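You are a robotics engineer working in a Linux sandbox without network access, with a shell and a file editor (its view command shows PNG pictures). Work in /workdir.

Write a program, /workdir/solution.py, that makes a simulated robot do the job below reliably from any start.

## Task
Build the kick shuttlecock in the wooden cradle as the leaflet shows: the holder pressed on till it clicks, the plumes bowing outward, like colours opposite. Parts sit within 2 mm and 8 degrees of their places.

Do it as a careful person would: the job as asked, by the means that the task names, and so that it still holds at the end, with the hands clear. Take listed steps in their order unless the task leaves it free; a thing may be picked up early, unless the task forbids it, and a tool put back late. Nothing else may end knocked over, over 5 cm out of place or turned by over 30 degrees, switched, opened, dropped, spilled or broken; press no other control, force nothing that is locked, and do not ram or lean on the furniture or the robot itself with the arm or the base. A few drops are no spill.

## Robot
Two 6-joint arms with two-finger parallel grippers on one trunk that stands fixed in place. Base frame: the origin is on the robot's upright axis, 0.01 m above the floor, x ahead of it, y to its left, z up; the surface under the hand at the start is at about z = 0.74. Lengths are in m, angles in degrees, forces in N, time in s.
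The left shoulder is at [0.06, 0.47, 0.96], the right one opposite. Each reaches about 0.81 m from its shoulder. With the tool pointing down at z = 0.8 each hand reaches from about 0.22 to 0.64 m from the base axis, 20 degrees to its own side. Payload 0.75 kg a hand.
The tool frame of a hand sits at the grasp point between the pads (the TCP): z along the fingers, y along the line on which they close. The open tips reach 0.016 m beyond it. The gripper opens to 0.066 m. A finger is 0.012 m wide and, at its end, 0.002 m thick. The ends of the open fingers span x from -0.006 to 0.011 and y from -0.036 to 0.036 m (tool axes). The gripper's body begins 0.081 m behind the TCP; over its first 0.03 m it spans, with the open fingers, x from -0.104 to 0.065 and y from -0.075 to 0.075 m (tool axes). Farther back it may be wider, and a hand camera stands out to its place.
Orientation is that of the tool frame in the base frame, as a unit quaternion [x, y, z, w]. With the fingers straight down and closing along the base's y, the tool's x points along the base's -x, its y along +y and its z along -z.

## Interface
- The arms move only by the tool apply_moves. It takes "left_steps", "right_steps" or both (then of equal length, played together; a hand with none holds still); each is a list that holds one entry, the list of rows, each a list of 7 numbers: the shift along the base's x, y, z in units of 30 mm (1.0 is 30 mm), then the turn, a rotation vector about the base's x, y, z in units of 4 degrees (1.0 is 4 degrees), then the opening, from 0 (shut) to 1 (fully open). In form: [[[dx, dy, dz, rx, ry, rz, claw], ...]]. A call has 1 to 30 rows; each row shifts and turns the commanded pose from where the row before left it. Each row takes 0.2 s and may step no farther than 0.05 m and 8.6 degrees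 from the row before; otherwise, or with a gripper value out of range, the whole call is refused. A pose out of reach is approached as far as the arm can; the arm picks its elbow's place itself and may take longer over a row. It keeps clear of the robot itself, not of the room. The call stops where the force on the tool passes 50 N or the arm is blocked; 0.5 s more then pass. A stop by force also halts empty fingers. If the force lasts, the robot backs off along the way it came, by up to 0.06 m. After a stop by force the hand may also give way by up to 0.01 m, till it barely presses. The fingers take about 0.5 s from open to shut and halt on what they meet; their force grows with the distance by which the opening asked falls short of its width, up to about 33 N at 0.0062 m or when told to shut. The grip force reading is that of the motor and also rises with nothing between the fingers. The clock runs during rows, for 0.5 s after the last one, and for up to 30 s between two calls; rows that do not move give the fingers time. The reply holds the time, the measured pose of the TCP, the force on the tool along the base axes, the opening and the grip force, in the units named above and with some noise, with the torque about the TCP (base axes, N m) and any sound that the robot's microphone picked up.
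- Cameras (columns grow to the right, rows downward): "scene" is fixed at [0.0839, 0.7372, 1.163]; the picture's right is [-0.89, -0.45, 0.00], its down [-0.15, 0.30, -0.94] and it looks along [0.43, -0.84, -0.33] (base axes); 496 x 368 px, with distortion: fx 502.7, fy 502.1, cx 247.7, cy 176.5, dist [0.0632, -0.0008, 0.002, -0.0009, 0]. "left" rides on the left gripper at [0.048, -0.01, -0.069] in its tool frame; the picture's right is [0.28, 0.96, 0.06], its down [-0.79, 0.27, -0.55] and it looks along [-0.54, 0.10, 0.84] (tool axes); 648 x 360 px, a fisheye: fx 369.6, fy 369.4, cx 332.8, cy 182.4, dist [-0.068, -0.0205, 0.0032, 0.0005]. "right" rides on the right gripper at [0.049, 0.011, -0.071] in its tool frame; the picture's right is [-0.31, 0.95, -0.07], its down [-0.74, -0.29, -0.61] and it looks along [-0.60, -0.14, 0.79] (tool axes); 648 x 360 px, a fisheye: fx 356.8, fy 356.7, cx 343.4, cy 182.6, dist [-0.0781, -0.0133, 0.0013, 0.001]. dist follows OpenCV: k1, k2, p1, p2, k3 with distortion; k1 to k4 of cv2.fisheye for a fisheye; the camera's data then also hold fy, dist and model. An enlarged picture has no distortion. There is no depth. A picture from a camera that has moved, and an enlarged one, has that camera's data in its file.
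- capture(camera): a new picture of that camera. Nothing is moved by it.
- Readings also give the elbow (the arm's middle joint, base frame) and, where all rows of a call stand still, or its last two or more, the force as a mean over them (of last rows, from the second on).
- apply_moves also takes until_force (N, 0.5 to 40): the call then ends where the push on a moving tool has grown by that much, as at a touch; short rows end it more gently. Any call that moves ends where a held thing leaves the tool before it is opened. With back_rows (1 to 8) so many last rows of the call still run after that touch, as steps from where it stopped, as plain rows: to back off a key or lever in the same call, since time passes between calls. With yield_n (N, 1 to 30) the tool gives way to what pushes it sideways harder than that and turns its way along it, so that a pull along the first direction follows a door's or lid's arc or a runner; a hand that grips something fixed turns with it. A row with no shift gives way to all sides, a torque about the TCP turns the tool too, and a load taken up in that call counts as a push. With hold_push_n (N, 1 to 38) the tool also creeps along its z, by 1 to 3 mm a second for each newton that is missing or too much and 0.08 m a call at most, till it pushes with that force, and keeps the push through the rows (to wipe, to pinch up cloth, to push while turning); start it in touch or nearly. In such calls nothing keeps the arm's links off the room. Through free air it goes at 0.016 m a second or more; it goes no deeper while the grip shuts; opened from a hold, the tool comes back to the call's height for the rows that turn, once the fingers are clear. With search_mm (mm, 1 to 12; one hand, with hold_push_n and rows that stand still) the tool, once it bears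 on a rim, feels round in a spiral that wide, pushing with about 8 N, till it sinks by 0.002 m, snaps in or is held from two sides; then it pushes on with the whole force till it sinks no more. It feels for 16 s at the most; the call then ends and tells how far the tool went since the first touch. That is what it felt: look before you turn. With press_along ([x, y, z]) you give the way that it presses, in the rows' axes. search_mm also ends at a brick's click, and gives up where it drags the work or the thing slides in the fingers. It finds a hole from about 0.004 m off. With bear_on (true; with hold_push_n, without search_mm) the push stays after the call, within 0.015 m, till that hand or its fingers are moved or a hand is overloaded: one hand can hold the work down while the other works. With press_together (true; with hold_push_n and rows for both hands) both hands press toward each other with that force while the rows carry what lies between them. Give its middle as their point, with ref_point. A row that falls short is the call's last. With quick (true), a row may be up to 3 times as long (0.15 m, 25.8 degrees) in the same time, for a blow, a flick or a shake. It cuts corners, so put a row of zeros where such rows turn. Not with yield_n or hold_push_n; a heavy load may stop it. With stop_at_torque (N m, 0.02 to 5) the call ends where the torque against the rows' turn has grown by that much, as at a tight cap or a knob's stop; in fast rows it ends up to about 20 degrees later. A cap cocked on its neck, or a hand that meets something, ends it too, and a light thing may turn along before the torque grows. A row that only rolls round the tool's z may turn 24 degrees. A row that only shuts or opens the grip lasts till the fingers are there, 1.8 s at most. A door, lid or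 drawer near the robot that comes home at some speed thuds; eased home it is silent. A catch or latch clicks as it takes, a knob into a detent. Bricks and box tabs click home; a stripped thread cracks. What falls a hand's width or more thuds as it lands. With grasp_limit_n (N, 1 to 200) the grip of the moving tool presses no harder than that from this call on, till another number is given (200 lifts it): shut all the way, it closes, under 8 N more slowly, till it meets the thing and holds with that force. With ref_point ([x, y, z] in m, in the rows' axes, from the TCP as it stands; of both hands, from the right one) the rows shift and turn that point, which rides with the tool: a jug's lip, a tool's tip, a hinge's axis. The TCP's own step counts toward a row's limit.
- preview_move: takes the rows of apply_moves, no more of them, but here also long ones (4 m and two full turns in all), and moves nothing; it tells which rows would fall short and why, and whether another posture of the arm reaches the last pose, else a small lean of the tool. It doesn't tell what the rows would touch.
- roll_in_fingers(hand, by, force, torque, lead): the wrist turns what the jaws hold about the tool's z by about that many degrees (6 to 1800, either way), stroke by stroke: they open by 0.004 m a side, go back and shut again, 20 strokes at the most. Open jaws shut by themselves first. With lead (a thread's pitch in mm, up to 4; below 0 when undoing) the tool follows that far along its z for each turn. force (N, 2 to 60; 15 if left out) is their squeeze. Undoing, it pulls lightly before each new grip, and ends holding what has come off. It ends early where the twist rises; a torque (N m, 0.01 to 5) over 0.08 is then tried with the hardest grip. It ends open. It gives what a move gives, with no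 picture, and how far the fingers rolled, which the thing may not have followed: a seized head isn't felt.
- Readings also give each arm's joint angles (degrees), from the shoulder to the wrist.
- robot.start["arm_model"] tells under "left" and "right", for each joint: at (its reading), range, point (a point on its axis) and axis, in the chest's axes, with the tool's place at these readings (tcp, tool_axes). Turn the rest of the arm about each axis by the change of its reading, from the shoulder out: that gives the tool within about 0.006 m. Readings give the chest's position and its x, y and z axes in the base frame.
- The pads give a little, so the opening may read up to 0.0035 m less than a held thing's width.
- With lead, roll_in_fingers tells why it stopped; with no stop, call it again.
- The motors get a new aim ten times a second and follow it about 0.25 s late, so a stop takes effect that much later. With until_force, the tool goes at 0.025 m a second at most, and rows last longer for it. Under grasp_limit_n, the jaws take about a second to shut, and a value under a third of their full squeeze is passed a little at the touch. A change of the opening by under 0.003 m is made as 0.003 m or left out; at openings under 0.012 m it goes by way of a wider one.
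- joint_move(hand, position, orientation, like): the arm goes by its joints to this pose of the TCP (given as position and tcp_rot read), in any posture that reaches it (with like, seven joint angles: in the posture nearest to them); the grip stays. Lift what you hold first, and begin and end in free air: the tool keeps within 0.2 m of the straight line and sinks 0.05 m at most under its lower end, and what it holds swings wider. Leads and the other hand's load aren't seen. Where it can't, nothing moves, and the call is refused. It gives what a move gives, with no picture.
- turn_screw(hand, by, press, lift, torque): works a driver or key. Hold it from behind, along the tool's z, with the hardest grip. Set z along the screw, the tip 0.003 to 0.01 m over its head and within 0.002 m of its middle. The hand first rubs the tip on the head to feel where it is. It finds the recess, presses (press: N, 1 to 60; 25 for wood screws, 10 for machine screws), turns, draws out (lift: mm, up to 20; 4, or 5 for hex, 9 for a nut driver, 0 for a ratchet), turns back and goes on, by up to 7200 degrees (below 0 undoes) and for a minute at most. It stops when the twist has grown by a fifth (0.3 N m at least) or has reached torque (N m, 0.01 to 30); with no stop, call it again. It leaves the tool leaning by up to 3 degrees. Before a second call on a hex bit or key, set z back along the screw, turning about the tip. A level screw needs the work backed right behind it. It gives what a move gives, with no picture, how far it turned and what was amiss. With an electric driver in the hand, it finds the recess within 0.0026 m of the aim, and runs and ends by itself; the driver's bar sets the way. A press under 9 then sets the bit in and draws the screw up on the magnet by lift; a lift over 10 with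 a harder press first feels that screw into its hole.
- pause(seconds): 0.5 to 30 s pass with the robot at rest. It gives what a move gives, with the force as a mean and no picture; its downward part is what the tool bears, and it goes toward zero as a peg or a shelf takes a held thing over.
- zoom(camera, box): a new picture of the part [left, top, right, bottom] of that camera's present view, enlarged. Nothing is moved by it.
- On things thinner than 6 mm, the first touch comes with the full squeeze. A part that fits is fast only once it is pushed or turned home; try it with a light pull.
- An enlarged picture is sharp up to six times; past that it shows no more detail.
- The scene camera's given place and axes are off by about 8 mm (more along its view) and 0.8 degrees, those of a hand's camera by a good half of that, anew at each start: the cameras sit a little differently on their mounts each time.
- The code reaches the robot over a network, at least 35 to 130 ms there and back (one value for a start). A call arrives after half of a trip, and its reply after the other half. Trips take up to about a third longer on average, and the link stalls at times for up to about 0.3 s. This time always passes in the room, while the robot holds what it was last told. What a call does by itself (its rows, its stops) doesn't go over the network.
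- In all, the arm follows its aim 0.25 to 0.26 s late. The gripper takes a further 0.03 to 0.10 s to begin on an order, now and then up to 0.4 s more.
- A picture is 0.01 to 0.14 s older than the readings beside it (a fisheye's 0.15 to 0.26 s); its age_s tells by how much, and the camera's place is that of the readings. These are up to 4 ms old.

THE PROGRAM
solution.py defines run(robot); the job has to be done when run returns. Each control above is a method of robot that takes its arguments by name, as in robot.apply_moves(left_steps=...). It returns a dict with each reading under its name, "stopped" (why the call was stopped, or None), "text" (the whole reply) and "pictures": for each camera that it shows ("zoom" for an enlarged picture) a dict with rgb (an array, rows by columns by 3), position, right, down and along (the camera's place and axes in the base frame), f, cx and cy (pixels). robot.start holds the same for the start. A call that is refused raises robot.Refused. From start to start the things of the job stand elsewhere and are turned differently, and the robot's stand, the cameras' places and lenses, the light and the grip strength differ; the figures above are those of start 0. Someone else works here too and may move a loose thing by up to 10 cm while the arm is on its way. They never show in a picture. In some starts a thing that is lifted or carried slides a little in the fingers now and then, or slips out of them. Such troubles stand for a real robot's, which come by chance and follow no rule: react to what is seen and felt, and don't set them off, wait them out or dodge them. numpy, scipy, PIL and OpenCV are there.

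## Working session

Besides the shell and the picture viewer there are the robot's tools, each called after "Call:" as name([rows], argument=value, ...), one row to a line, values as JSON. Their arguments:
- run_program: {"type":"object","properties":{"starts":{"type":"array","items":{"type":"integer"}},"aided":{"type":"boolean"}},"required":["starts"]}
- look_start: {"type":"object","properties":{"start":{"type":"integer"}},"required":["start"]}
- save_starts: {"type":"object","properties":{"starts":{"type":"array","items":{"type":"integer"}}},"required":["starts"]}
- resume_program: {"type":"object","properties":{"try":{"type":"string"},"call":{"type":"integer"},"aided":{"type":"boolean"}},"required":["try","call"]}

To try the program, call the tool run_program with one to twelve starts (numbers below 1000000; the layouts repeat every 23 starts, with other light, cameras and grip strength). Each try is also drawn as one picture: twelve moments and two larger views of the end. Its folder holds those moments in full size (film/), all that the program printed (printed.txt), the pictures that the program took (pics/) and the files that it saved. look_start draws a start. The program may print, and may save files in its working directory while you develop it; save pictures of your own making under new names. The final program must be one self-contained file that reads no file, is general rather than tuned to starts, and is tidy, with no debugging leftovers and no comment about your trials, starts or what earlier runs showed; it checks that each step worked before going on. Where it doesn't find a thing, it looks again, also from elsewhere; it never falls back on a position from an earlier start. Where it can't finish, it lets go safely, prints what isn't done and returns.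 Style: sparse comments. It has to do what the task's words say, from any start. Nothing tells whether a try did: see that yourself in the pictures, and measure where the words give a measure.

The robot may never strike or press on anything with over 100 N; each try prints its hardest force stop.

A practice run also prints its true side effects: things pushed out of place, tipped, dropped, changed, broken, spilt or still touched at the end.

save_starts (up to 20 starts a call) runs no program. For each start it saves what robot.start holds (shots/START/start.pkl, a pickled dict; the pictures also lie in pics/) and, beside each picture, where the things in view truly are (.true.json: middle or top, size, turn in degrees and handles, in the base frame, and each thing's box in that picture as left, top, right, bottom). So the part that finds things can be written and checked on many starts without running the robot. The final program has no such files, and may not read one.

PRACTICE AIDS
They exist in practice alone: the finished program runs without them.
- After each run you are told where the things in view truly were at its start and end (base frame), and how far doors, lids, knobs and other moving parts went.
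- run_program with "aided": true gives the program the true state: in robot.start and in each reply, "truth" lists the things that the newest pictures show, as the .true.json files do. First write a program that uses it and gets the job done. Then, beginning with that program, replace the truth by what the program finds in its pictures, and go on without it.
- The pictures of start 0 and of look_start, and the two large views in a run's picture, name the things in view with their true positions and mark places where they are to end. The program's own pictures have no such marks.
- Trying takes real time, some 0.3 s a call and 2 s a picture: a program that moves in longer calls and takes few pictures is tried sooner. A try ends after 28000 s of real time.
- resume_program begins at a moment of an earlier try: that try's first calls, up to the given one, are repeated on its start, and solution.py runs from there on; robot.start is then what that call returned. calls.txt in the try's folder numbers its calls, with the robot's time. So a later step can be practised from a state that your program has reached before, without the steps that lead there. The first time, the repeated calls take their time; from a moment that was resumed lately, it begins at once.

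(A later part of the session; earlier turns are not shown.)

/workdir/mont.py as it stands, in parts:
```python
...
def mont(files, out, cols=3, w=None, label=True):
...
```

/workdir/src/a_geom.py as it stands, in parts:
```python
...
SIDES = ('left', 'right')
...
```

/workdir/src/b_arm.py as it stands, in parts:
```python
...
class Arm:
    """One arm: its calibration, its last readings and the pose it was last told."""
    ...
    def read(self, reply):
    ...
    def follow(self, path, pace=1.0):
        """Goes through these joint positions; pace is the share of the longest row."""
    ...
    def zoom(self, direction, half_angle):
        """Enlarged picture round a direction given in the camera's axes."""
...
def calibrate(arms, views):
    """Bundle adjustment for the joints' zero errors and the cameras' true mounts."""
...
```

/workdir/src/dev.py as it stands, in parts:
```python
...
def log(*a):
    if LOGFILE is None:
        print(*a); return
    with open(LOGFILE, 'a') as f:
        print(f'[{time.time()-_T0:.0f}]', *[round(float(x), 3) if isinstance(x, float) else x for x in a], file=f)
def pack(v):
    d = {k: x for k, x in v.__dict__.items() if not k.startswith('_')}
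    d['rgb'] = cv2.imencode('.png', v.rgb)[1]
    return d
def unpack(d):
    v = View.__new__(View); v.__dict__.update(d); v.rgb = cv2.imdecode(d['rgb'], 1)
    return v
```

```bash
cd /workdir && cat src/b_arm.py && cat src/dev.py && cat lib.py mont.py plot.py && diff <(cat src/a_geom.py src/b_arm.py src/dev.py) solution.py
```

```text
# ---------------------------------------------------------------- arms and their cameras

OPEN = 0.066


class View:
    """An undistorted picture; T is the camera's pose (x right, y down, z along the view)."""

    def __init__(self, picture, arm, reading):
        self.rgb, self.f = picture['rgb'], picture['f']
        self.centre = np.array([picture['cx'], picture['cy']])
        self.size = np.array(self.rgb.shape[1::-1])
        self.side, self.reading, self.gap = arm.side, reading, arm.gap
        self.T = arm.camera_at(reading)

    def project(self, points):
        local = (np.asarray(points) - self.T[:3, 3]) @ self.T[:3, :3]
        return self.f * local[..., :2] / np.maximum(local[..., 2:], 1e-4) + self.centre

    def ray(self, uv):
        xy = (np.asarray(uv) - self.centre) / self.f
        return unit(np.concatenate([xy, np.ones_like(xy[..., :1])], axis=-1)) @ self.T[:3, :3].T


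class Arm:
    """One arm: its calibration, its last readings and the pose it was last told."""

    def __init__(self, robot, side):
        self.robot, self.side = robot, side
        self.chain = Chain(robot.start, side)
        self.lens = robot.start['pictures'][side]
        self.given_mount = inv(self.chain.tool) @ self.picture_pose(self.lens)
        self.error = np.zeros(12)
        self.sent = np.eye(4)
        self.opening = OPEN
        self.read(robot.start)

    @staticmethod
    def picture_pose(picture):
        axes = np.transpose([picture['right'], picture['down'], picture['along']])
        return pose(rot(rotvec(axes)), picture['position'])

    def read(self, reply):
        T = pose(Rotation.from_quat(reply[self.side + '_tcp_rot']).as_matrix(), reply[self.side + '_position'])
        q = np.radians(reply[self.side + '_joint angles'])[Chain.USED]
        weight = np.repeat([12.0, 1.0], 3)
        J = self.chain.jacobian(q) * weight[:, None]
        self.reading = q + np.linalg.solve(J.T @ J + np.eye(6), J.T @ (weight * between(self.chain.fk(q), T)))
        self.gap = reply[self.side + '_finger_gap']
        self.force = np.array(reply[self.side + '_contact_force'])

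    @property
    def q(self):
        return self.reading + self.error[:6]

    @property
    def T(self):
        return self.chain.fk(self.q)

    @property
    def mount(self):
        return nudged(self.given_mount, self.error[6:])

    @property
    def command(self):
        first = self.chain.fk(self.chain.q0 + self.error[:6])
        return pose(self.sent[:3, :3] @ first[:3, :3], first[:3, 3] + self.sent[:3, 3])

    def camera_at(self, reading, change=np.zeros(12)):
        error = self.error + change
        return self.chain.fk(reading + error[..., :6]) @ nudged(self.given_mount, error[..., 6:])

    def play(self, poses, **options):
        """Sends the commanded pose through these poses, one row each."""
        for first in range(0, len(poses), 30):
            rows = []
            for T in poses[first:first + 30]:
                step = between(self.command, T)
                step = np.r_[step[:3].round(4), (step[3:] / DEG).round(1) * DEG]
                self.sent = nudged(self.sent, step)
                rows.append(np.r_[step[:3] / 0.03, step[3:] / (4 * DEG), self.opening / OPEN].tolist())
            reply = self.robot.apply_moves(**{self.side + '_steps': [rows]}, **options)
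            self.read(reply)
            if reply['stopped']:
                raise Trouble(f'the {self.side} arm was stopped: {reply["stopped"]}')
        return reply

    def follow(self, path, pace=1.0):
        """Goes through these joint positions; pace is the share of the longest row."""
        path = [self.chain.refine(self.command, self.q)] + list(path)
        fine = self.chain.fk(np.concatenate([np.linspace(a, b, 200) for a, b in zip(path, path[1:])]))
        steps = between(fine[:-1], fine[1:])
        length = np.r_[0, np.cumsum(np.maximum(norm(steps[:, :3]) / 0.04, norm(steps[:, 3:]) / (6.5 * DEG)))]
        marks = np.linspace(0, length[-1], int(length[-1] / pace) + 2)[1:-1]
        self.play(list(fine[np.searchsorted(length, marks)]) + [fine[-1]] * 3)

    def zoom(self, direction, half_angle):
        """Enlarged picture round a direction given in the camera's axes."""
        lens = self.lens
        theta = np.arccos(unit(direction)[2])
        radius = theta * (1 + np.polyval(np.r_[lens['dist'][::-1], 0], theta ** 2))
        middle = unit(direction[:2]) * radius * lens['f'] + [lens['cx'], lens['cy']]
        size = lens['rgb'].shape[1::-1]
        half = max(half_angle * lens['f'], 30)
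        middle = np.clip(middle, 0, size)
        box = np.r_[np.clip(middle - half, 0, size), np.clip(middle + half, 0, size)]
        picture = self.robot.zoom(camera=self.side, box=[int(round(x)) for x in box])['pictures']['zoom']
        reading = self.chain.refine(self.picture_pose(picture) @ inv(self.given_mount), self.reading)
        return View(picture, self, reading)

    def look(self, point, radius):
        local = apply(inv(self.T @ self.mount), point)
        return self.zoom(local, np.arctan(radius / norm(local)))


# ---------------------------------------------------------------- self-calibration

def skew(v):
    return np.cross(np.eye(3), v[..., None, :])


def nearest_point(origins, rays):
    across = np.eye(3) - rays[:, :, None] * rays[:, None, :]
    return np.linalg.solve(across.sum(0) + 1e-9 * np.eye(3), np.einsum('nij,nj->i', across, origins))


def feature_tracks(views):
    """Lists of (view number, pixel) that show one and the same point of the room."""
    sift, matcher = cv2.SIFT_create(1500, contrastThreshold=0.02), cv2.BFMatcher()
    greys = [cv2.cvtColor(v.rgb, cv2.COLOR_RGB2GRAY) for v in views]
    features = []
    for view, grey in zip(views, greys):
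        brightest = np.percentile([g for v, g in zip(views, greys) if v.side == view.side], 80, axis=0)
        room = cv2.erode(np.uint8(brightest > 0.55 * np.median(brightest)), np.ones((15, 15)))
        keys, codes = sift.detectAndCompute(grey, room)
        keep = [i for i, k in enumerate(keys) if k.size < 12]
        codes = codes[keep]
        features.append((np.array([keys[i].pt for i in keep]) - 0.25, np.sqrt(codes / codes.sum(1, keepdims=True))))
    parent = {}

    def root(node):
        while parent.setdefault(node, node) != node:
            node = parent[node]
        return node

    for i, (uv_i, codes_i) in enumerate(features):
        for j, (uv_j, codes_j) in enumerate(features[:i]):
            pairs = np.array([(a.queryIdx, a.trainIdx) for a, b in matcher.knnMatch(codes_i, codes_j, k=2)
                              if a.distance < 0.75 * b.distance])
            if len(pairs) < 16:
                continue
            a = (uv_i[pairs[:, 0]] - views[i].centre) / views[i].f
            b = (uv_j[pairs[:, 1]] - views[j].centre) / views[j].f
            _, good = cv2.findEssentialMat(a, b, np.eye(3), cv2.RANSAC, 0.999, 1 / views[i].f)
            if good is not None and good.sum() >= 14:
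                for m, n in pairs[good.ravel() > 0]:
                    parent[root((i, m))] = root((j, n))
    tracks = {}
    for node in list(parent):
        tracks.setdefault(root(node), []).append((node[0], features[node[0]][0][node[1]]))
    return [t for t in tracks.values() if len({i for i, _ in t}) == len(t) >= 3]


def calibrate(arms, views):
    """Bundle adjustment for the joints' zero errors and the cameras' true mounts."""
    points, seen = [], []
    for track in feature_tracks(views):
        origins = np.array([views[i].T[:3, 3] for i, _ in track])
        rays = np.array([views[i].ray(uv) for i, uv in track])
        point = nearest_point(origins, rays)
        if dot(unit(point - origins), rays).min() > np.cos(0.12) and 0.1 < norm(point - origins).min() < 1.2:
            seen += [(i, len(points), *((uv - views[i].centre) / views[i].f)) for i, uv in track]
            points.append(point)
    if len(points) < 60:
        raise Trouble('too few features in the pictures to calibrate the arms')
    points, seen = np.array(points), np.array(seen)
    cam, pt, xy = seen[:, 0].astype(int), seen[:, 1].astype(int), seen[:, 2:]
    gain = np.array([v.f for v in views])[cam] / 0.3
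    poses, n = np.array([v.T for v in views]), len(views)
    tie = np.repeat([1 / (0.2 * MM), 1 / (0.04 * DEG)], 3)
    prior = np.tile(1 / np.r_[np.array([1, 1, 1, 2.5, 2.5, 4]) * DEG, [5 * MM] * 3, [0.6 * DEG] * 3], 2)
    for step in range(30):
        R, offset = poses[cam, :3, :3], points[pt] - poses[cam, :3, 3]
        local = np.einsum('nji,nj->ni', R, offset)
        miss = (local[:, :2] / local[:, 2:] - xy) * gain[:, None]
        weight = 1 / np.hypot(1, norm(miss) / max(1.5, 60 * 0.75 ** step))
        P = np.concatenate([np.tile(np.eye(2), (len(cam), 1, 1)), -(local[:, :2] / local[:, 2:])[..., None]], axis=2)
        P = P @ np.swapaxes(R, 1, 2) * (gain * weight / local[:, 2])[:, None, None]
        columns = np.c_[24 + 6 * cam[:, None] + np.arange(6), 24 + 6 * n + 3 * pt[:, None] + np.arange(3)]
        J = sparse.csr_matrix((np.concatenate([-P, P @ skew(offset), P], axis=2).ravel(),
                               (np.repeat(np.arange(2 * len(cam)), 9), np.repeat(columns, 2, axis=0).ravel())))
        K = np.diag(np.r_[prior, np.tile(tie, n)])
        off = [prior * np.concatenate([arms[side].error for side in SIDES])]
        for i, view in enumerate(views):
            arm, first = arms[view.side], 12 * SIDES.index(view.side)
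            model = arm.camera_at(view.reading)
            slope = between(model, arm.camera_at(view.reading, 1e-6 * np.eye(12))).T / 1e-6
            K[24 + 6 * i:30 + 6 * i, first:first + 12] = -tie[:, None] * slope
            off.append(tie * between(model, poses[i]))
        H = J.T @ J + sparse.block_diag([K.T @ K, sparse.identity(points.size) * 10])
        g = J.T @ (miss * weight[:, None]).ravel() + np.r_[K.T @ np.concatenate(off), np.zeros(points.size)]
        change = -spsolve(H.tocsc(), g)
        for k, side in enumerate(SIDES):
            arms[side].error = arms[side].error + change[12 * k:12 * k + 12]
        poses = nudged(poses, change[24:24 + 6 * n].reshape(n, 6))
        points = points + change[24 + 6 * n:].reshape(-1, 3)
    for view, T in zip(views, poses):
        view.T = T
    log('calib', len(points), np.bincount(cam), np.median(norm(miss)), np.std(off[1:], axis=0))  # dev
    for side in SIDES:  # dev
        log(side, arms[side].error[:6] / DEG, arms[side].error[6:9] / MM, arms[side].error[9:] / DEG)  # dev
    if np.median(norm(miss)) > 2:
        raise Trouble('the calibration of the arms does not fit the pictures')
    return points[np.bincount(pt, norm(miss) < 2) >= 3]


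import pickle, time, io
np.set_printoptions(suppress=True, linewidth=220, precision=2)
_T0 = time.time()
LOGFILE = 'log.txt'
def log(*a):
    if LOGFILE is None:
        print(*a); return
    with open(LOGFILE, 'a') as f:
        print(f'[{time.time()-_T0:.0f}]', *[round(float(x), 3) if isinstance(x, float) else x for x in a], file=f)
def pack(v):
    d = {k: x for k, x in v.__dict__.items() if not k.startswith('_')}
    d['rgb'] = cv2.imencode('.png', v.rgb)[1]
    return d
def unpack(d):
    v = View.__new__(View); v.__dict__.update(d); v.rgb = cv2.imdecode(d['rgb'], 1)
    return v
import glob as _g
for _f in sorted(_g.glob('/workdir/src/[a-z]_*.py'))+['/workdir/src/dev.py']:
    exec(compile(open(_f).read(),_f,'exec'))
LOGFILE=None
from mont import mont
import glob,sys,json
import sys
from PIL import Image, ImageDraw
def mont(files, out, cols=3, w=None, label=True):
    ims=[Image.open(f).convert('RGB') if isinstance(f,str) else Image.fromarray(f) for f in files]
    if w: ims=[i.resize((w,int(i.height*w/i.width)),Image.LANCZOS) for i in ims]
    W=max(i.width for i in ims);H=max(i.height for i in ims)
    rows=(len(ims)+cols-1)//cols
    M=Image.new('RGB',(W*cols,H*rows))
    d=ImageDraw.Draw(M)
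    for k,i in enumerate(ims):
        M.paste(i,((k%cols)*W,(k//cols)*H))
        if label:
            t = '/'.join(files[k].split('/')[-3:]).replace('/pics','').replace('.png','') if isinstance(files[k],str) else str(k)
            d.text(((k%cols)*W+3,(k//cols)*H+3),t,fill=(255,255,0))
    M.save(out)
if __name__=='__main__':
    out=sys.argv[1];cols=int(sys.argv[2]);w=int(sys.argv[3]) or None
    mont(sys.argv[4:],out,cols,w)
import numpy as np, cv2
def plot(series,title='',size=(500,300)):
    W,H=size;im=np.full((H,W,3),255,np.uint8)
    lo=min(np.min(s) for s in series);hi=max(np.max(s) for s in series)+1e-6
    st=10**np.floor(np.log10((hi-lo)/3))
    Y=lambda v:int(H-15-(v-lo)/(hi-lo)*(H-35))
    for k,g in enumerate(np.arange(np.ceil(lo/st)*st,hi,st)):
        cv2.line(im,(30,Y(g)),(W,Y(g)),(225,225,225))
        if (hi-lo)/st<15 or k%2==0: cv2.putText(im,f'{g:.3g}',(0,Y(g)+3),0,0.35,(0,0,0))
    for s,c in zip(series,[(255,0,0),(0,160,0),(0,0,255),(0,0,0),(200,0,200),(0,180,180)]):
        P=np.array([(35+i*(W-40)/max(1,len(s)-1),Y(v)) for i,v in enumerate(s)],np.int32)
        cv2.polylines(im,[P],False,c,1,cv2.LINE_AA)
        for p in P: cv2.circle(im,tuple(map(int,p)),1,c,-1)
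    cv2.putText(im,title,(40,12),0,0.5,(0,0,0));return im
386a387,437
> def aim(arm,point,az,el,dist,roll=0,local=(0,-0.3,1)):
>     d=np.array([np.cos(az*DEG)*np.cos(el*DEG),np.sin(az*DEG)*np.cos(el*DEG),-np.sin(el*DEG)])
>     m=arm.mount;dl=m[:3,:3]@unit(local)
>     def fr(z,y): 
>         y=unit(y-z*(y@z));return np.array([np.cross(y,z),y,z]).T
>     R=rot(d*roll*DEG)@fr(d,np.array([-np.sin(az*DEG),np.cos(az*DEG),0]))@fr(dl,np.array([0,1.,0])).T
>     return pose(R,point-d*dist-R@m[:3,3])
> def okq(arm,q):
>     return np.all(q>arm.chain.range[:,0]+.1) and np.all(q<arm.chain.range[:,1]-.1) and q[4]>0.25 and q[2]>0.45
> def run(robot):
>     arms={s:Arm(robot,s) for s in SIDES}
>     yc=(arms['left'].T[1,3]+arms['right'].T[1,3])/2
>     home={s:arms[s].chain.q0.copy() for s in SIDES}
>     park={s:np.radians([0,-10,90,0,90,0]) for s in SIDES}
>     views=[]
>     for side,other,sg in (('right','left',1),('left','right',-1)):
>         a=arms[side];arms[other].follow([park[other]])
>         for (x,y,az,el,dist) in [(.55,0,0,55,.42),(.6,-.15,-20,60,.38),(.62,0,20,70,.36),(.58,.08,70,65,.38),(.45,.05,90,65,.38),(.42,-.12,60,85,.36),(.38,0,10,80,.36),(.55,-.1,-50,65,.36),(.6,0.05,20,40,.36)]:
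>             T=aim(a,np.array([x,yc+sg*y,.75]),az*sg,el,dist);q=a.chain.ik(T)
>             log(side,T[:3,3],q/DEG,okq(a,q))
>             if not okq(a,q): continue
>             a.follow([q]);views.append(a.zoom(np.array([0,-.1,1]),0.6))
>     pts=calibrate(arms,views)
>     truth=robot.start['truth'];truth=truth['things'] if isinstance(truth,dict) else truth
>     close=[]
>     def shots(side,name,p,rad,L):
>         a=arms[side]
>         for az,el,dist in L:
>             T=aim(a,p,az,el,dist);q=a.chain.ik(T)
>             low=apply(T,[[x,y,z] for x in(-.1,.07) for y in(-.075,.075) for z in (-.08,)]+[[0,0,.016]])[:,2].min()
>             log(name,az,el,q/DEG,okq(a,q),low)
>             if not okq(a,q) or low<0.785: continue
>             up=lambda q:q-np.radians([0,12,0,0,0,0])
>             a.follow([up(a.q),up(q),q]);v=a.look(p,rad);v.name=name;close.append(v)
>     th=lambda n,k=0:np.array([t for t in truth if t['name']==n][k]['centre'])
>     shots('left','plume',th('green plume'),0.075,[(-40,89,.2),(-40,30,.22),(20,35,.22),(70,45,.2),(-100,35,.22),(-150,55,.2),(28,25,.24)])
>     a=arms['left'];a.follow([a.q-np.radians([0,12,0,0,0,0]),park['left']])
>     a=arms['right'];a.follow([home['right']])
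>     shots('right','cradle',np.array([.475,-.075,.755]),0.065,[(45,89,.2),(45,30,.22),(0,40,.2),(100,40,.2)])
>     shots('right','foot',th('rubber foot'),0.025,[(45,89,.17),(45,28,.2),(120,40,.18),(-20,40,.18)])
>     shots('right','holder',th('feather holder'),0.02,[(45,89,.17),(45,45,.17),(120,50,.18),(-20,50,.18)])
>     a.follow([a.q-np.radians([0,12,0,0,0,0]),home['right']])
>     b=arms['left']
>     P=np.array([.4,0,.88])
>     b.follow([b.chain.ik(aim(b,P+[0,0,.03],-60,15,.25))])
>     for yaw,op in ((30,OPEN),(75,OPEN),(120,OPEN),(120,0.03),(120,0.005),(120,0),(75,0),(30,0),(-15,0),(-60,0)):
>         a.opening=op
>         a.follow([a.chain.ik(pose(p=P)@turn('z',yaw*DEG)@turn('y',np.pi))]);a.play([a.command]*4)
>         for name,v in (('hand',b.look(P+[0,0,.08],0.13)),('tips',b.look(P,0.045)),('own',a.look(a.T[:3,3],0.05 if op>0.02 else 0.02))):
>             v.name=name;v.tool=a.T;v.toolgap=a.gap;close.append(v)
>     pickle.dump(dict(views=[pack(v) for v in views],close=[pack(v) for v in close],pts=pts,err={s:arms[s].error for s in SIDES}),open('log.pkl','wb'))
```

```bash
cd /workdir && cat > t5.py <<'E'
exec(open('lib.py').read())
L=pickle.load(open('runs/012_start0/log.pkl','rb'))
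C=[unpack(d) for d in L['close']]
print([(i,v.name,round(v.f)) for i,v in enumerate(C)])
mont([v.rgb for v in C if v.name in('cradle','foot','holder')],'v/a.png',4,480)
E
python t5.py
```

```text
[(0, 'plume', 765), (1, 'plume', 871), (2, 'plume', 855), (3, 'plume', 760), (4, 'plume', 854), (5, 'plume', 778), (6, 'plume', 924), (7, 'cradle', 874), (8, 'cradle', 876), (9, 'foot', 1934), (10, 'foot', 1995), (11, 'foot', 2040), (12, 'holder', 2417), (13, 'holder', 2417), (14, 'holder', 2417), (15, 'hand', 515), (16, 'tips', 1723), (17, 'own', 426), (18, 'hand', 515), (19, 'tips', 1723), (20, 'own', 426), (21, 'hand', 515), (22, 'tips', 1723), (23, 'own', 426), (24, 'hand', 515), (25, 'tips', 1723), (26, 'own', 426), (27, 'hand', 515), (28, 'tips', 1723), (29, 'own', 1243), (30, 'hand', 515), (31, 'tips', 1723), (32, 'own', 1243), (33, 'hand', 515), (34, 'tips', 1723), (35, 'own', 1243), (36, 'hand', 515), (37, 'tips', 1723), (38, 'own', 1243), (39, 'hand', 515), (40, 'tips', 1723), (41, 'own', 1243), (42, 'hand', 515), (43, 'tips', 1723), (44, 'own', 1243)]
```

View /workdir/v/a.png

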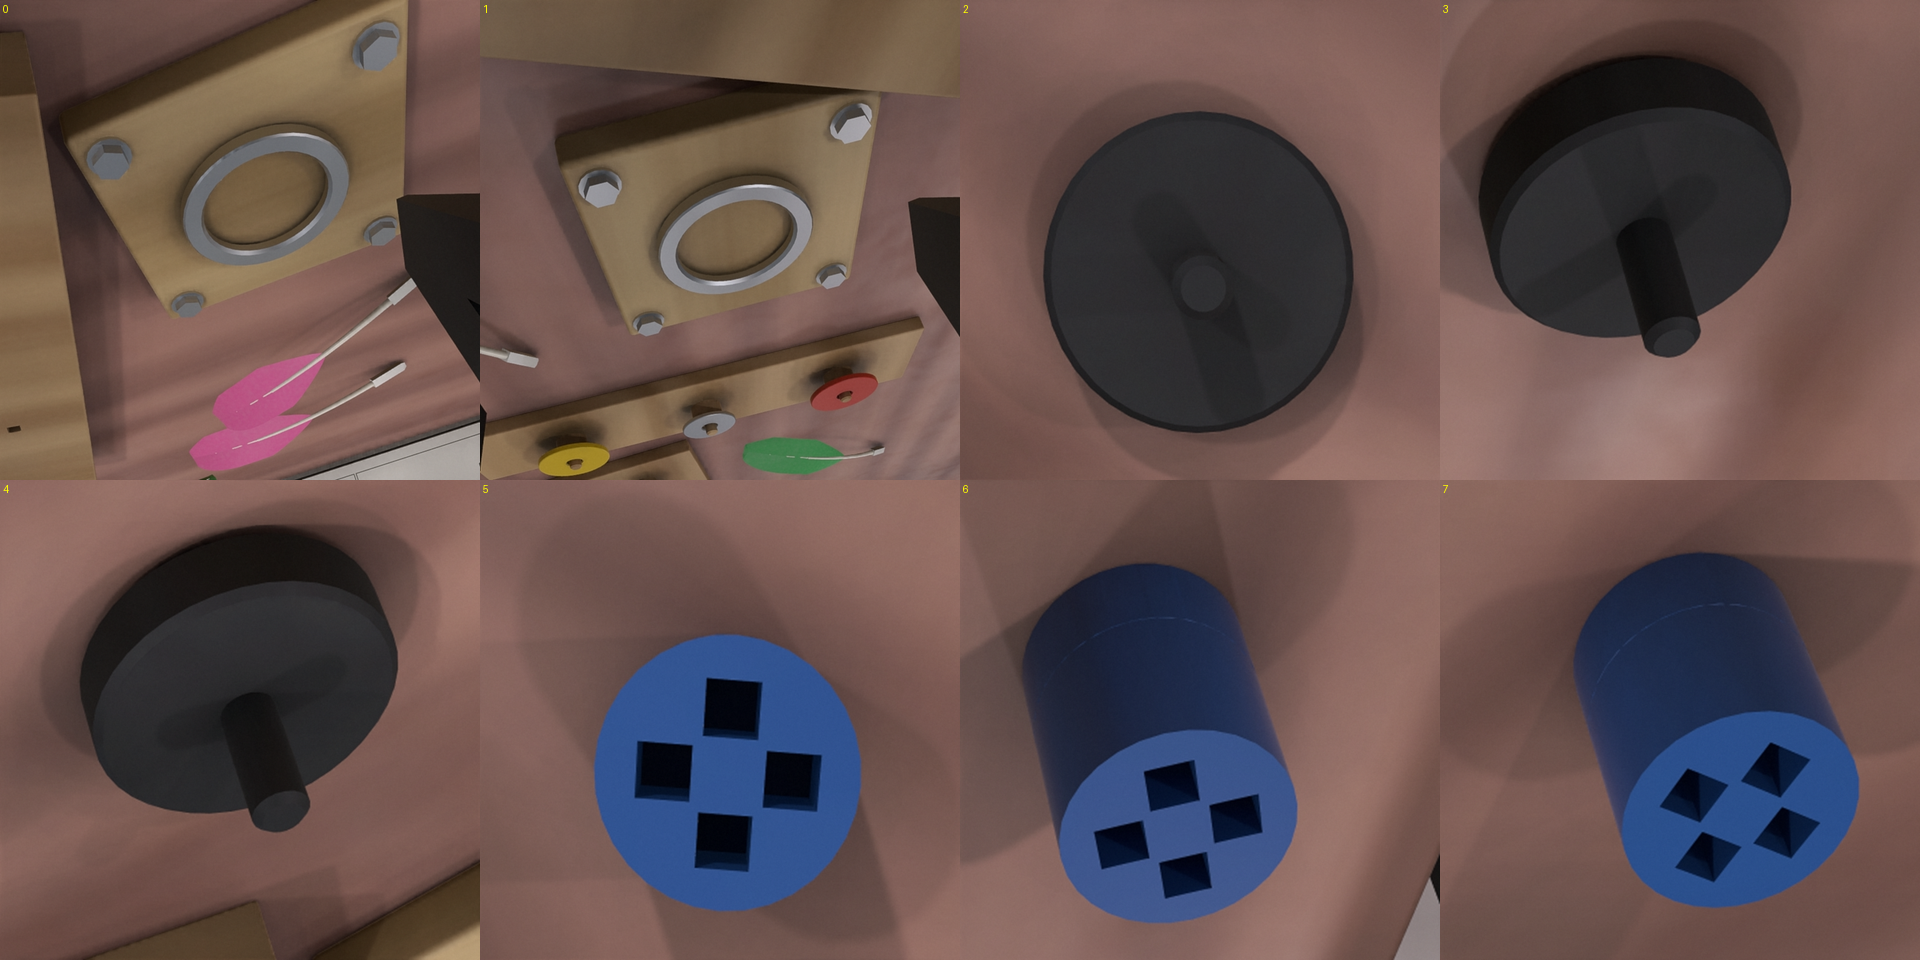

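View /workdir/start0/pics/000_scene.png

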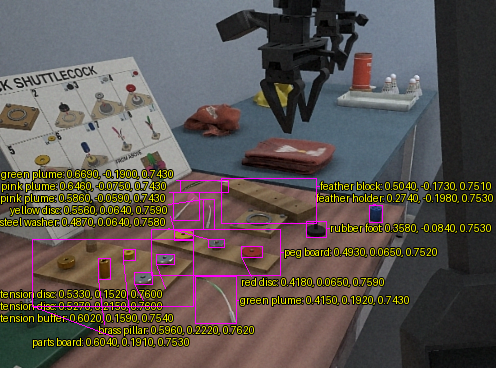

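```bash
cd /workdir && cat > t5.py <<'E'
exec(open('lib.py').read())
L=pickle.load(open('runs/012_start0/log.pkl','rb'))
C=[unpack(d) for d in L['close']]
mont([C[i].rgb for i in (0,1,3,15,21,22,17,26,31,32,37,43)],'v/a.png',4,480)
S=pickle.load(open('shots/0/start.pkl','rb'))
print(S['arm_model']['left'])
E
python t5.py
```

```text
{'at': [52.7, 20.63, 0.0, 71.87, 0.02, 88.84, 52.49], 'range': [[-175.0, 175.0], [-104.0, 70.0], [0.0, 0.0], [2.0, 178.0], [-175.0, 175.0], [-105.0, 126.0], [-175.0, 175.0]], 'point': [[0.06, 0.47, -0.048], [0.06, 0.47, 0.0], [0.06, 0.47, 0.0], [0.1578, 0.3416, 0.2598], [0.2789, 0.1826, 0.2511], [0.3394, 0.1032, 0.2467], [0.3379, 0.1051, 0.142]], 'axis': [[0.0, 0.0, -1.0], [0.7955, 0.606, 0.0], [0.0, 0.0, 0.0], [0.7955, 0.606, 0.0], [-0.6054, 0.7947, 0.0435], [0.7955, 0.606, -0.0003], [0.0144, -0.0184, 0.9997]], 'slides': [False, False, False, False, False, False, False], 'tcp': [0.3366, 0.1068, 0.047], 'tool_axes': [[-0.9999, 0.0027, 0.0137], [0.003, 0.9998, 0.0183], [-0.0136, 0.0184, -0.9997]]}
```

View /workdir/v/a.png

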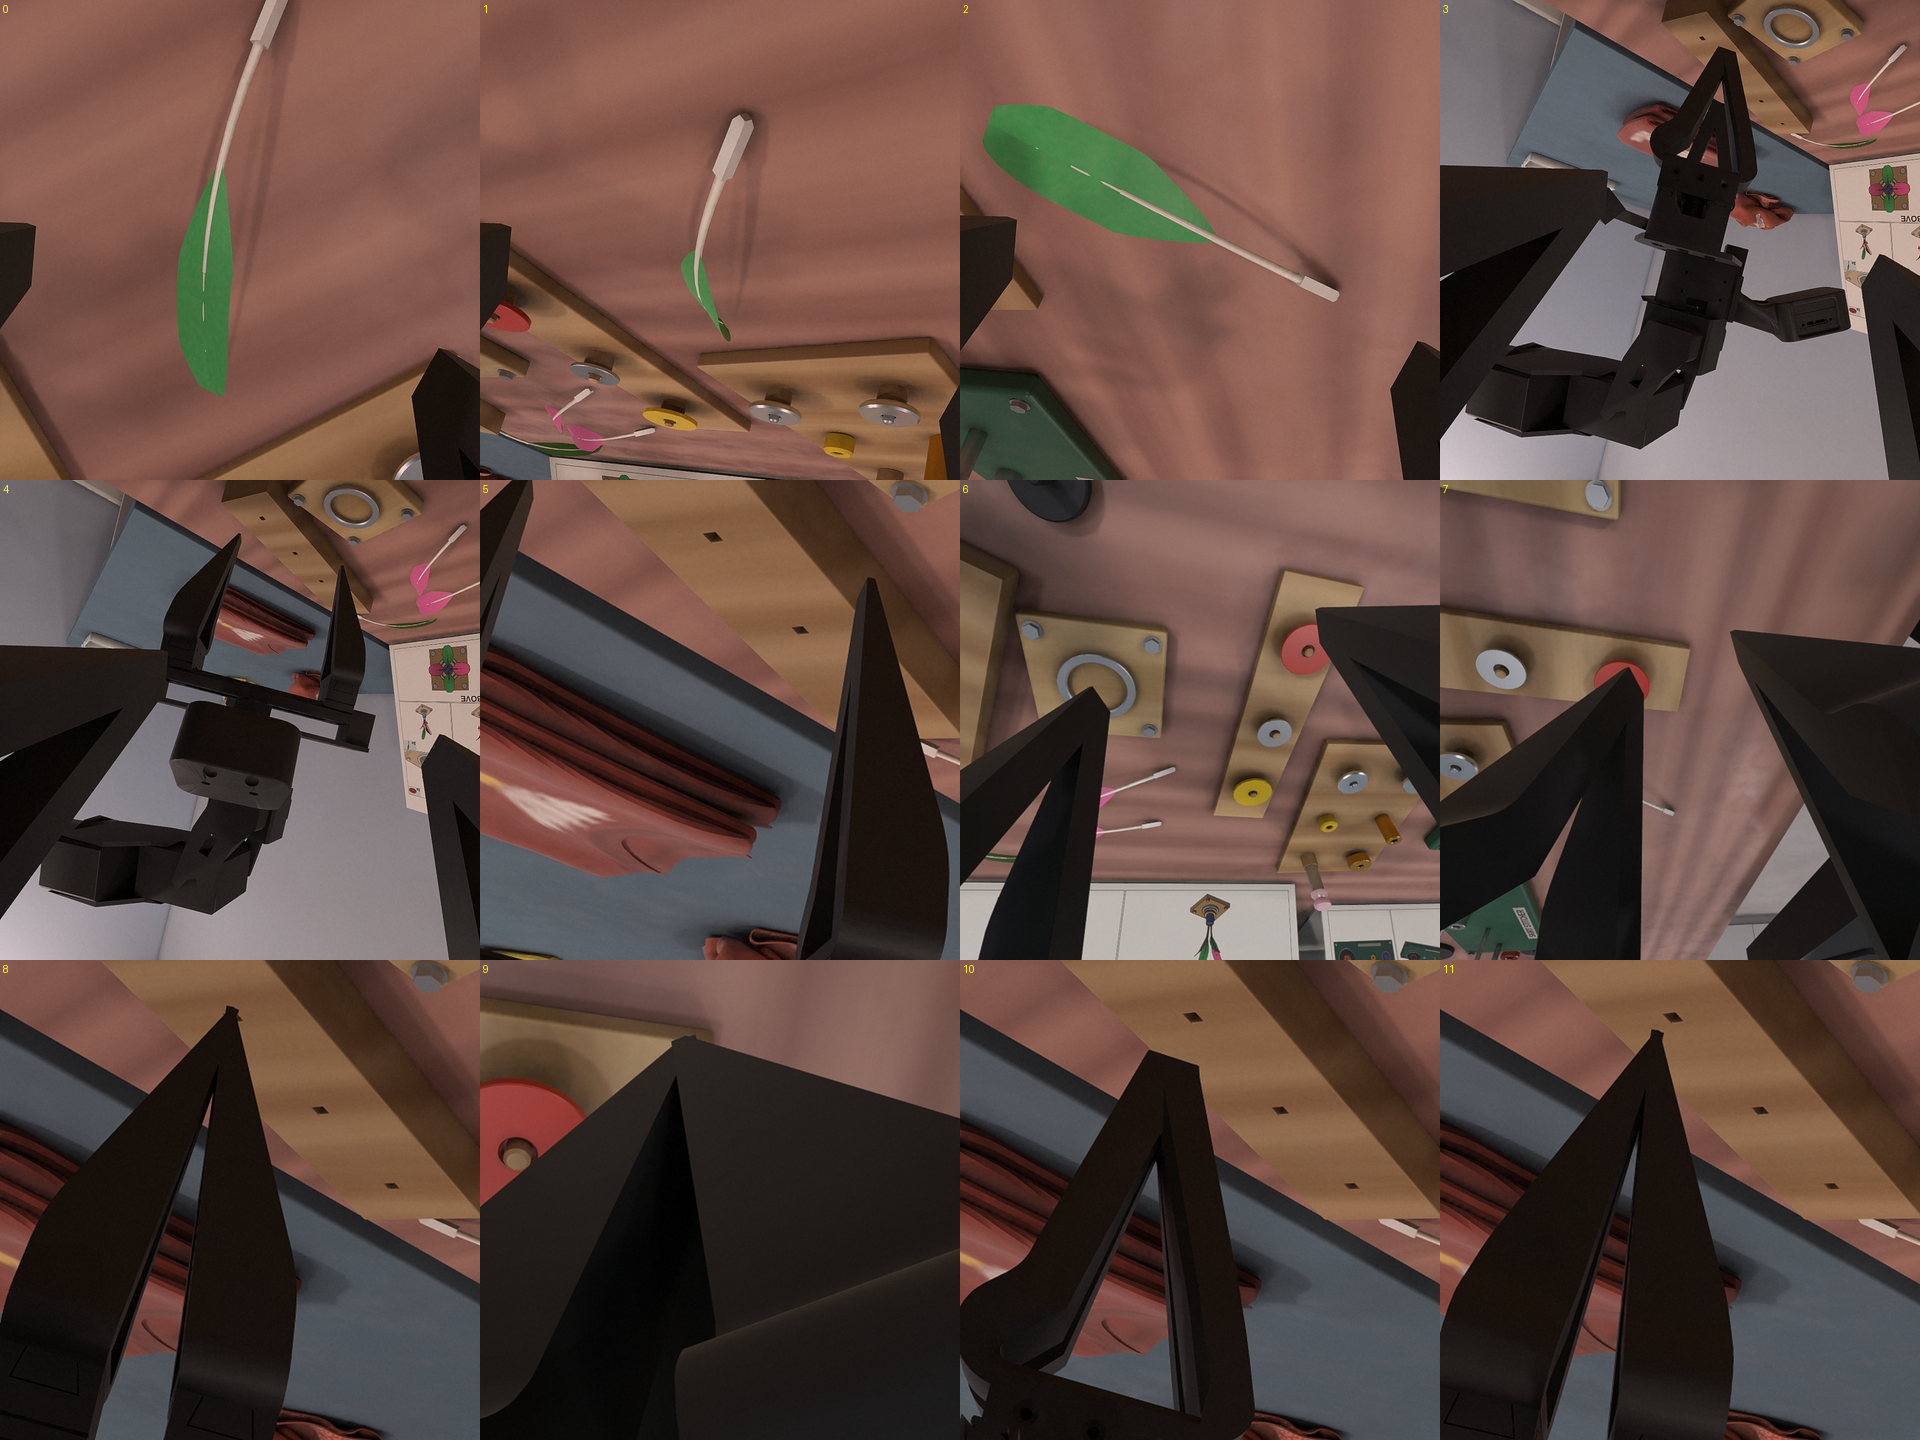

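```bash
cd /workdir && mkdir -p exp && cat > exp/survey.py <<'E'
SURVEY=[[15,-5,110,-10,70,-70],[15,5,110,-35,35,-50],[15,40,40,30,115,-25],[15,25,75,-10,110,-10],[60,45,40,-40,80,-10],[50,0,115,40,40,-5],[20,15,90,20,90,10],[15,5,100,10,100,20],[15,5,105,35,45,25],[60,15,80,-15,100,30],[35,35,50,10,60,105],[70,30,60,-40,95,145]]
PARK=np.radians([0,-10,90,0,90,0])
def survey(robot,arms):
    views=[]
    for side,other in (('right','left'),('left','right')):
        a=arms[side];arms[other].follow([PARK])
        for q in SURVEY:
            a.follow([np.radians(q)]);views.append(a.zoom(np.array([0,-.1,1]),0.6))
    return views
def run(robot):
    arms={s:Arm(robot,s) for s in SIDES}
    views=survey(robot,arms)
    raw=[pack(v) for v in views]
    st={k:v for k,v in robot.start.items()}
    try: pts=calibrate(arms,views)
    except Trouble as e: print(e);pts=None
    pickle.dump(dict(views=[pack(v) for v in views],pts=pts,err={s:arms[s].error for s in SIDES},start=st),open('log.pkl','wb'))
E
cat src/a_geom.py src/b_arm.py src/dev.py exp/survey.py > solution.py; df -h /workdir | tail -1; du -sh runs/012_start0
```

```text
/dev/vda        252G  1.9G   80G   3% /
54M	runs/012_start0
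```

Call:
run_program(starts=[0,2], aided=true)

```text
start 0: the program ran to its end; ended at 86 s after 50 calls; force stops 0; side effects: none; picture: runs/013_start0/film.png
truly, at the start (base frame, m): rubber foot middle [0.358, -0.084, 0.753], turned -109.0 degrees; steel washer middle [0.487, 0.064, 0.758], turned -73.0 degrees; red disc middle [0.418, 0.065, 0.759], turned 81.0 degrees; yellow disc middle [0.556, 0.064, 0.759], turned -72.0 degrees; pink plume middle [0.586, -0.059, 0.743], turned 7.0 degrees; green plume middle [0.415, 0.192, 0.743], turned 28.0 degrees; pink plume middle [0.646, -0.075, 0.743], turned -14.0 degrees; green plume middle [0.669, -0.19, 0.743], turned 123.0 degrees; feather holder middle [0.274, -0.198, 0.753], turned 111.0 degrees; peg board middle [0.493, 0.065, 0.752], turned -90.0 degrees; feather block middle [0.504, -0.173, 0.751], turned -110.0 degrees; tension disc middle [0.533, 0.152, 0.76], turned 95.0 degrees; tension disc middle [0.527, 0.215, 0.76], turned 95.0 degrees; tension buffer middle [0.602, 0.159, 0.754], turned 95.0 degrees; brass pillar middle [0.596, 0.222, 0.762], turned 95.0 degrees; parts board middle [0.604, 0.191, 0.753], turned -85.0 degrees
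truly, at the end (base frame, m): rubber foot middle [0.358, -0.084, 0.753], turned -109.0 degrees; steel washer middle [0.487, 0.064, 0.758], turned -73.0 degrees; red disc middle [0.418, 0.065, 0.759], turned 81.0 degrees; yellow disc middle [0.556, 0.064, 0.759], turned -72.0 degrees; pink plume middle [0.586, -0.059, 0.743], turned 7.0 degrees; green plume middle [0.415, 0.192, 0.743], turned 28.0 degrees; pink plume middle [0.646, -0.075, 0.743], turned -14.0 degrees; green plume middle [0.669, -0.19, 0.743], turned 123.0 degrees; feather holder middle [0.274, -0.198, 0.753], turned 111.0 degrees; peg board middle [0.493, 0.065, 0.752], turned -90.0 degrees; tension disc middle [0.533, 0.152, 0.76], turned 95.0 degrees; tension disc middle [0.527, 0.215, 0.76], turned 95.0 degrees; feather block middle [0.504, -0.173, 0.751], turned -110.0 degrees; folded red t-shirt middle [0.579, -0.462, 0.771], turned -87.0 degrees; tension buffer middle [0.602, 0.159, 0.754], turned 95.0 degrees; brass pillar middle [0.596, 0.222, 0.762], turned 95.0 degrees

start 2: the program ran to its end; ended at 85 s after 50 calls; force stops 0; side effects: none; picture: runs/013_start2/film.png
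truly, at the start (base frame, m): rubber foot middle [0.503, 0.018, 0.762], turned -94.0 degrees; steel washer middle [0.465, 0.093, 0.768], turned 125.0 degrees; red disc middle [0.398, 0.092, 0.768], turned 106.0 degrees; yellow disc middle [0.533, 0.095, 0.768], turned 99.0 degrees; pink plume middle [0.586, -0.189, 0.755], turned 61.0 degrees; green plume middle [0.265, -0.129, 0.755], turned 133.0 degrees; pink plume middle [0.34, 0.03, 0.755], turned -150.0 degrees; green plume middle [0.49, -0.072, 0.755], turned 81.0 degrees; feather holder middle [0.3, 0.106, 0.762], turned 52.0 degrees; feather block middle [0.398, -0.156, 0.76], turned -98.0 degrees; peg board middle [0.471, 0.093, 0.761], turned -89.0 degrees; tension disc middle [0.567, 0.215, 0.769], turned 95.0 degrees; tension disc middle [0.562, 0.276, 0.769], turned 95.0 degrees; tension buffer middle [0.634, 0.221, 0.764], turned 95.0 degrees; brass pillar middle [0.629, 0.282, 0.773], turned 95.0 degrees; parts board middle [0.636, 0.252, 0.762], turned -85.0 degrees
truly, at the end (base frame, m): rubber foot middle [0.503, 0.018, 0.762], turned -94.0 degrees; steel washer middle [0.465, 0.093, 0.768], turned 125.0 degrees; red disc middle [0.398, 0.092, 0.768], turned 106.0 degrees; yellow disc middle [0.533, 0.095, 0.768], turned 99.0 degrees; pink plume middle [0.586, -0.189, 0.755], turned 61.0 degrees; green plume middle [0.265, -0.129, 0.755], turned 133.0 degrees; pink plume middle [0.34, 0.03, 0.755], turned -150.0 degrees; green plume middle [0.49, -0.072, 0.755], turned 81.0 degrees; feather holder middle [0.3, 0.106, 0.762], turned 52.0 degrees; peg board middle [0.471, 0.093, 0.761], turned -89.0 degrees; feather block middle [0.398, -0.156, 0.76], turned -98.0 degrees; folded red t-shirt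 middle [0.489, -0.424, 0.781], turned -96.0 degrees; tension disc middle [0.567, 0.215, 0.769], turned 95.0 degrees; folded red t-shirt middle [0.492, -0.421, 0.76], turned -99.0 degrees; tension disc middle [0.562, 0.276, 0.769], turned 95.0 degrees; tension buffer middle [0.634, 0.221, 0.764], turned 95.0 degrees
```

```bash
cd /workdir && cat runs/013_start*/log.txt; cat > t5.py <<'E'
exec(open('lib.py').read())
for r in ('013_start0','013_start2'):
    L=pickle.load(open(f'runs/{r}/log.pkl','rb'))
    V=[unpack(d) for d in L['views']]
    P=L['pts'];print(len(P))
    m=(P[:,2]<0.8)&(P[:,2]>.7)&(P[:,0]<.75)
    print(np.histogram(P[m,2],np.arange(.725,.775,.002))[0])
mont([v.rgb for v in V],'v/a.png',6,320)
E
python t5.py
```

```text
[63] calib 488 [ 48 153 143   6 204 171  37   9  80 149  80  72  40 140  76  24 118  74  25  31 157  81 120  72] 0.676 [0.54 0.59 0.61 1.26 1.1  0.94]
[63] left [ 0.22  0.04 -0.33 -0.22 -2.16  0.85] [-3.58  4.59  1.92] [-0.16 -0.24 -0.06]
[63] right [-0.91 -0.02 -0.32  1.83 -0.91 -0.67] [-5.29  1.93  3.88] [-0.5  -0.93 -0.05]
[63] calib 406 [ 31 106  85  15 159 113  17  16  78 135  82  89  46 102  64  10 124  72  13   6 102 106  47  55] 0.713 [0.71 0.69 0.64 0.89 1.4  0.72]
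[63] left [-0.23  0.47 -0.28 -0.75  1.62  0.83] [-2.26 -0.9   5.37] [-0.17  0.6   0.  ]
[63] right [ 0.85  0.44 -0.1  -1.11 -1.36 -5.79] [ 0.14  5.68 -2.09] [ 0.34 -0.11 -0.2 ]
384
[ 0  0  0  0  0  0  0  0  4  4  4  1  7  3  1  1 25  4  6  1  0  1  1  0  0]
309
[0 0 0 0 0 0 0 0 2 1 1 0 0 1 2 1 2 7 2 6 3 3 1 4 1]
```

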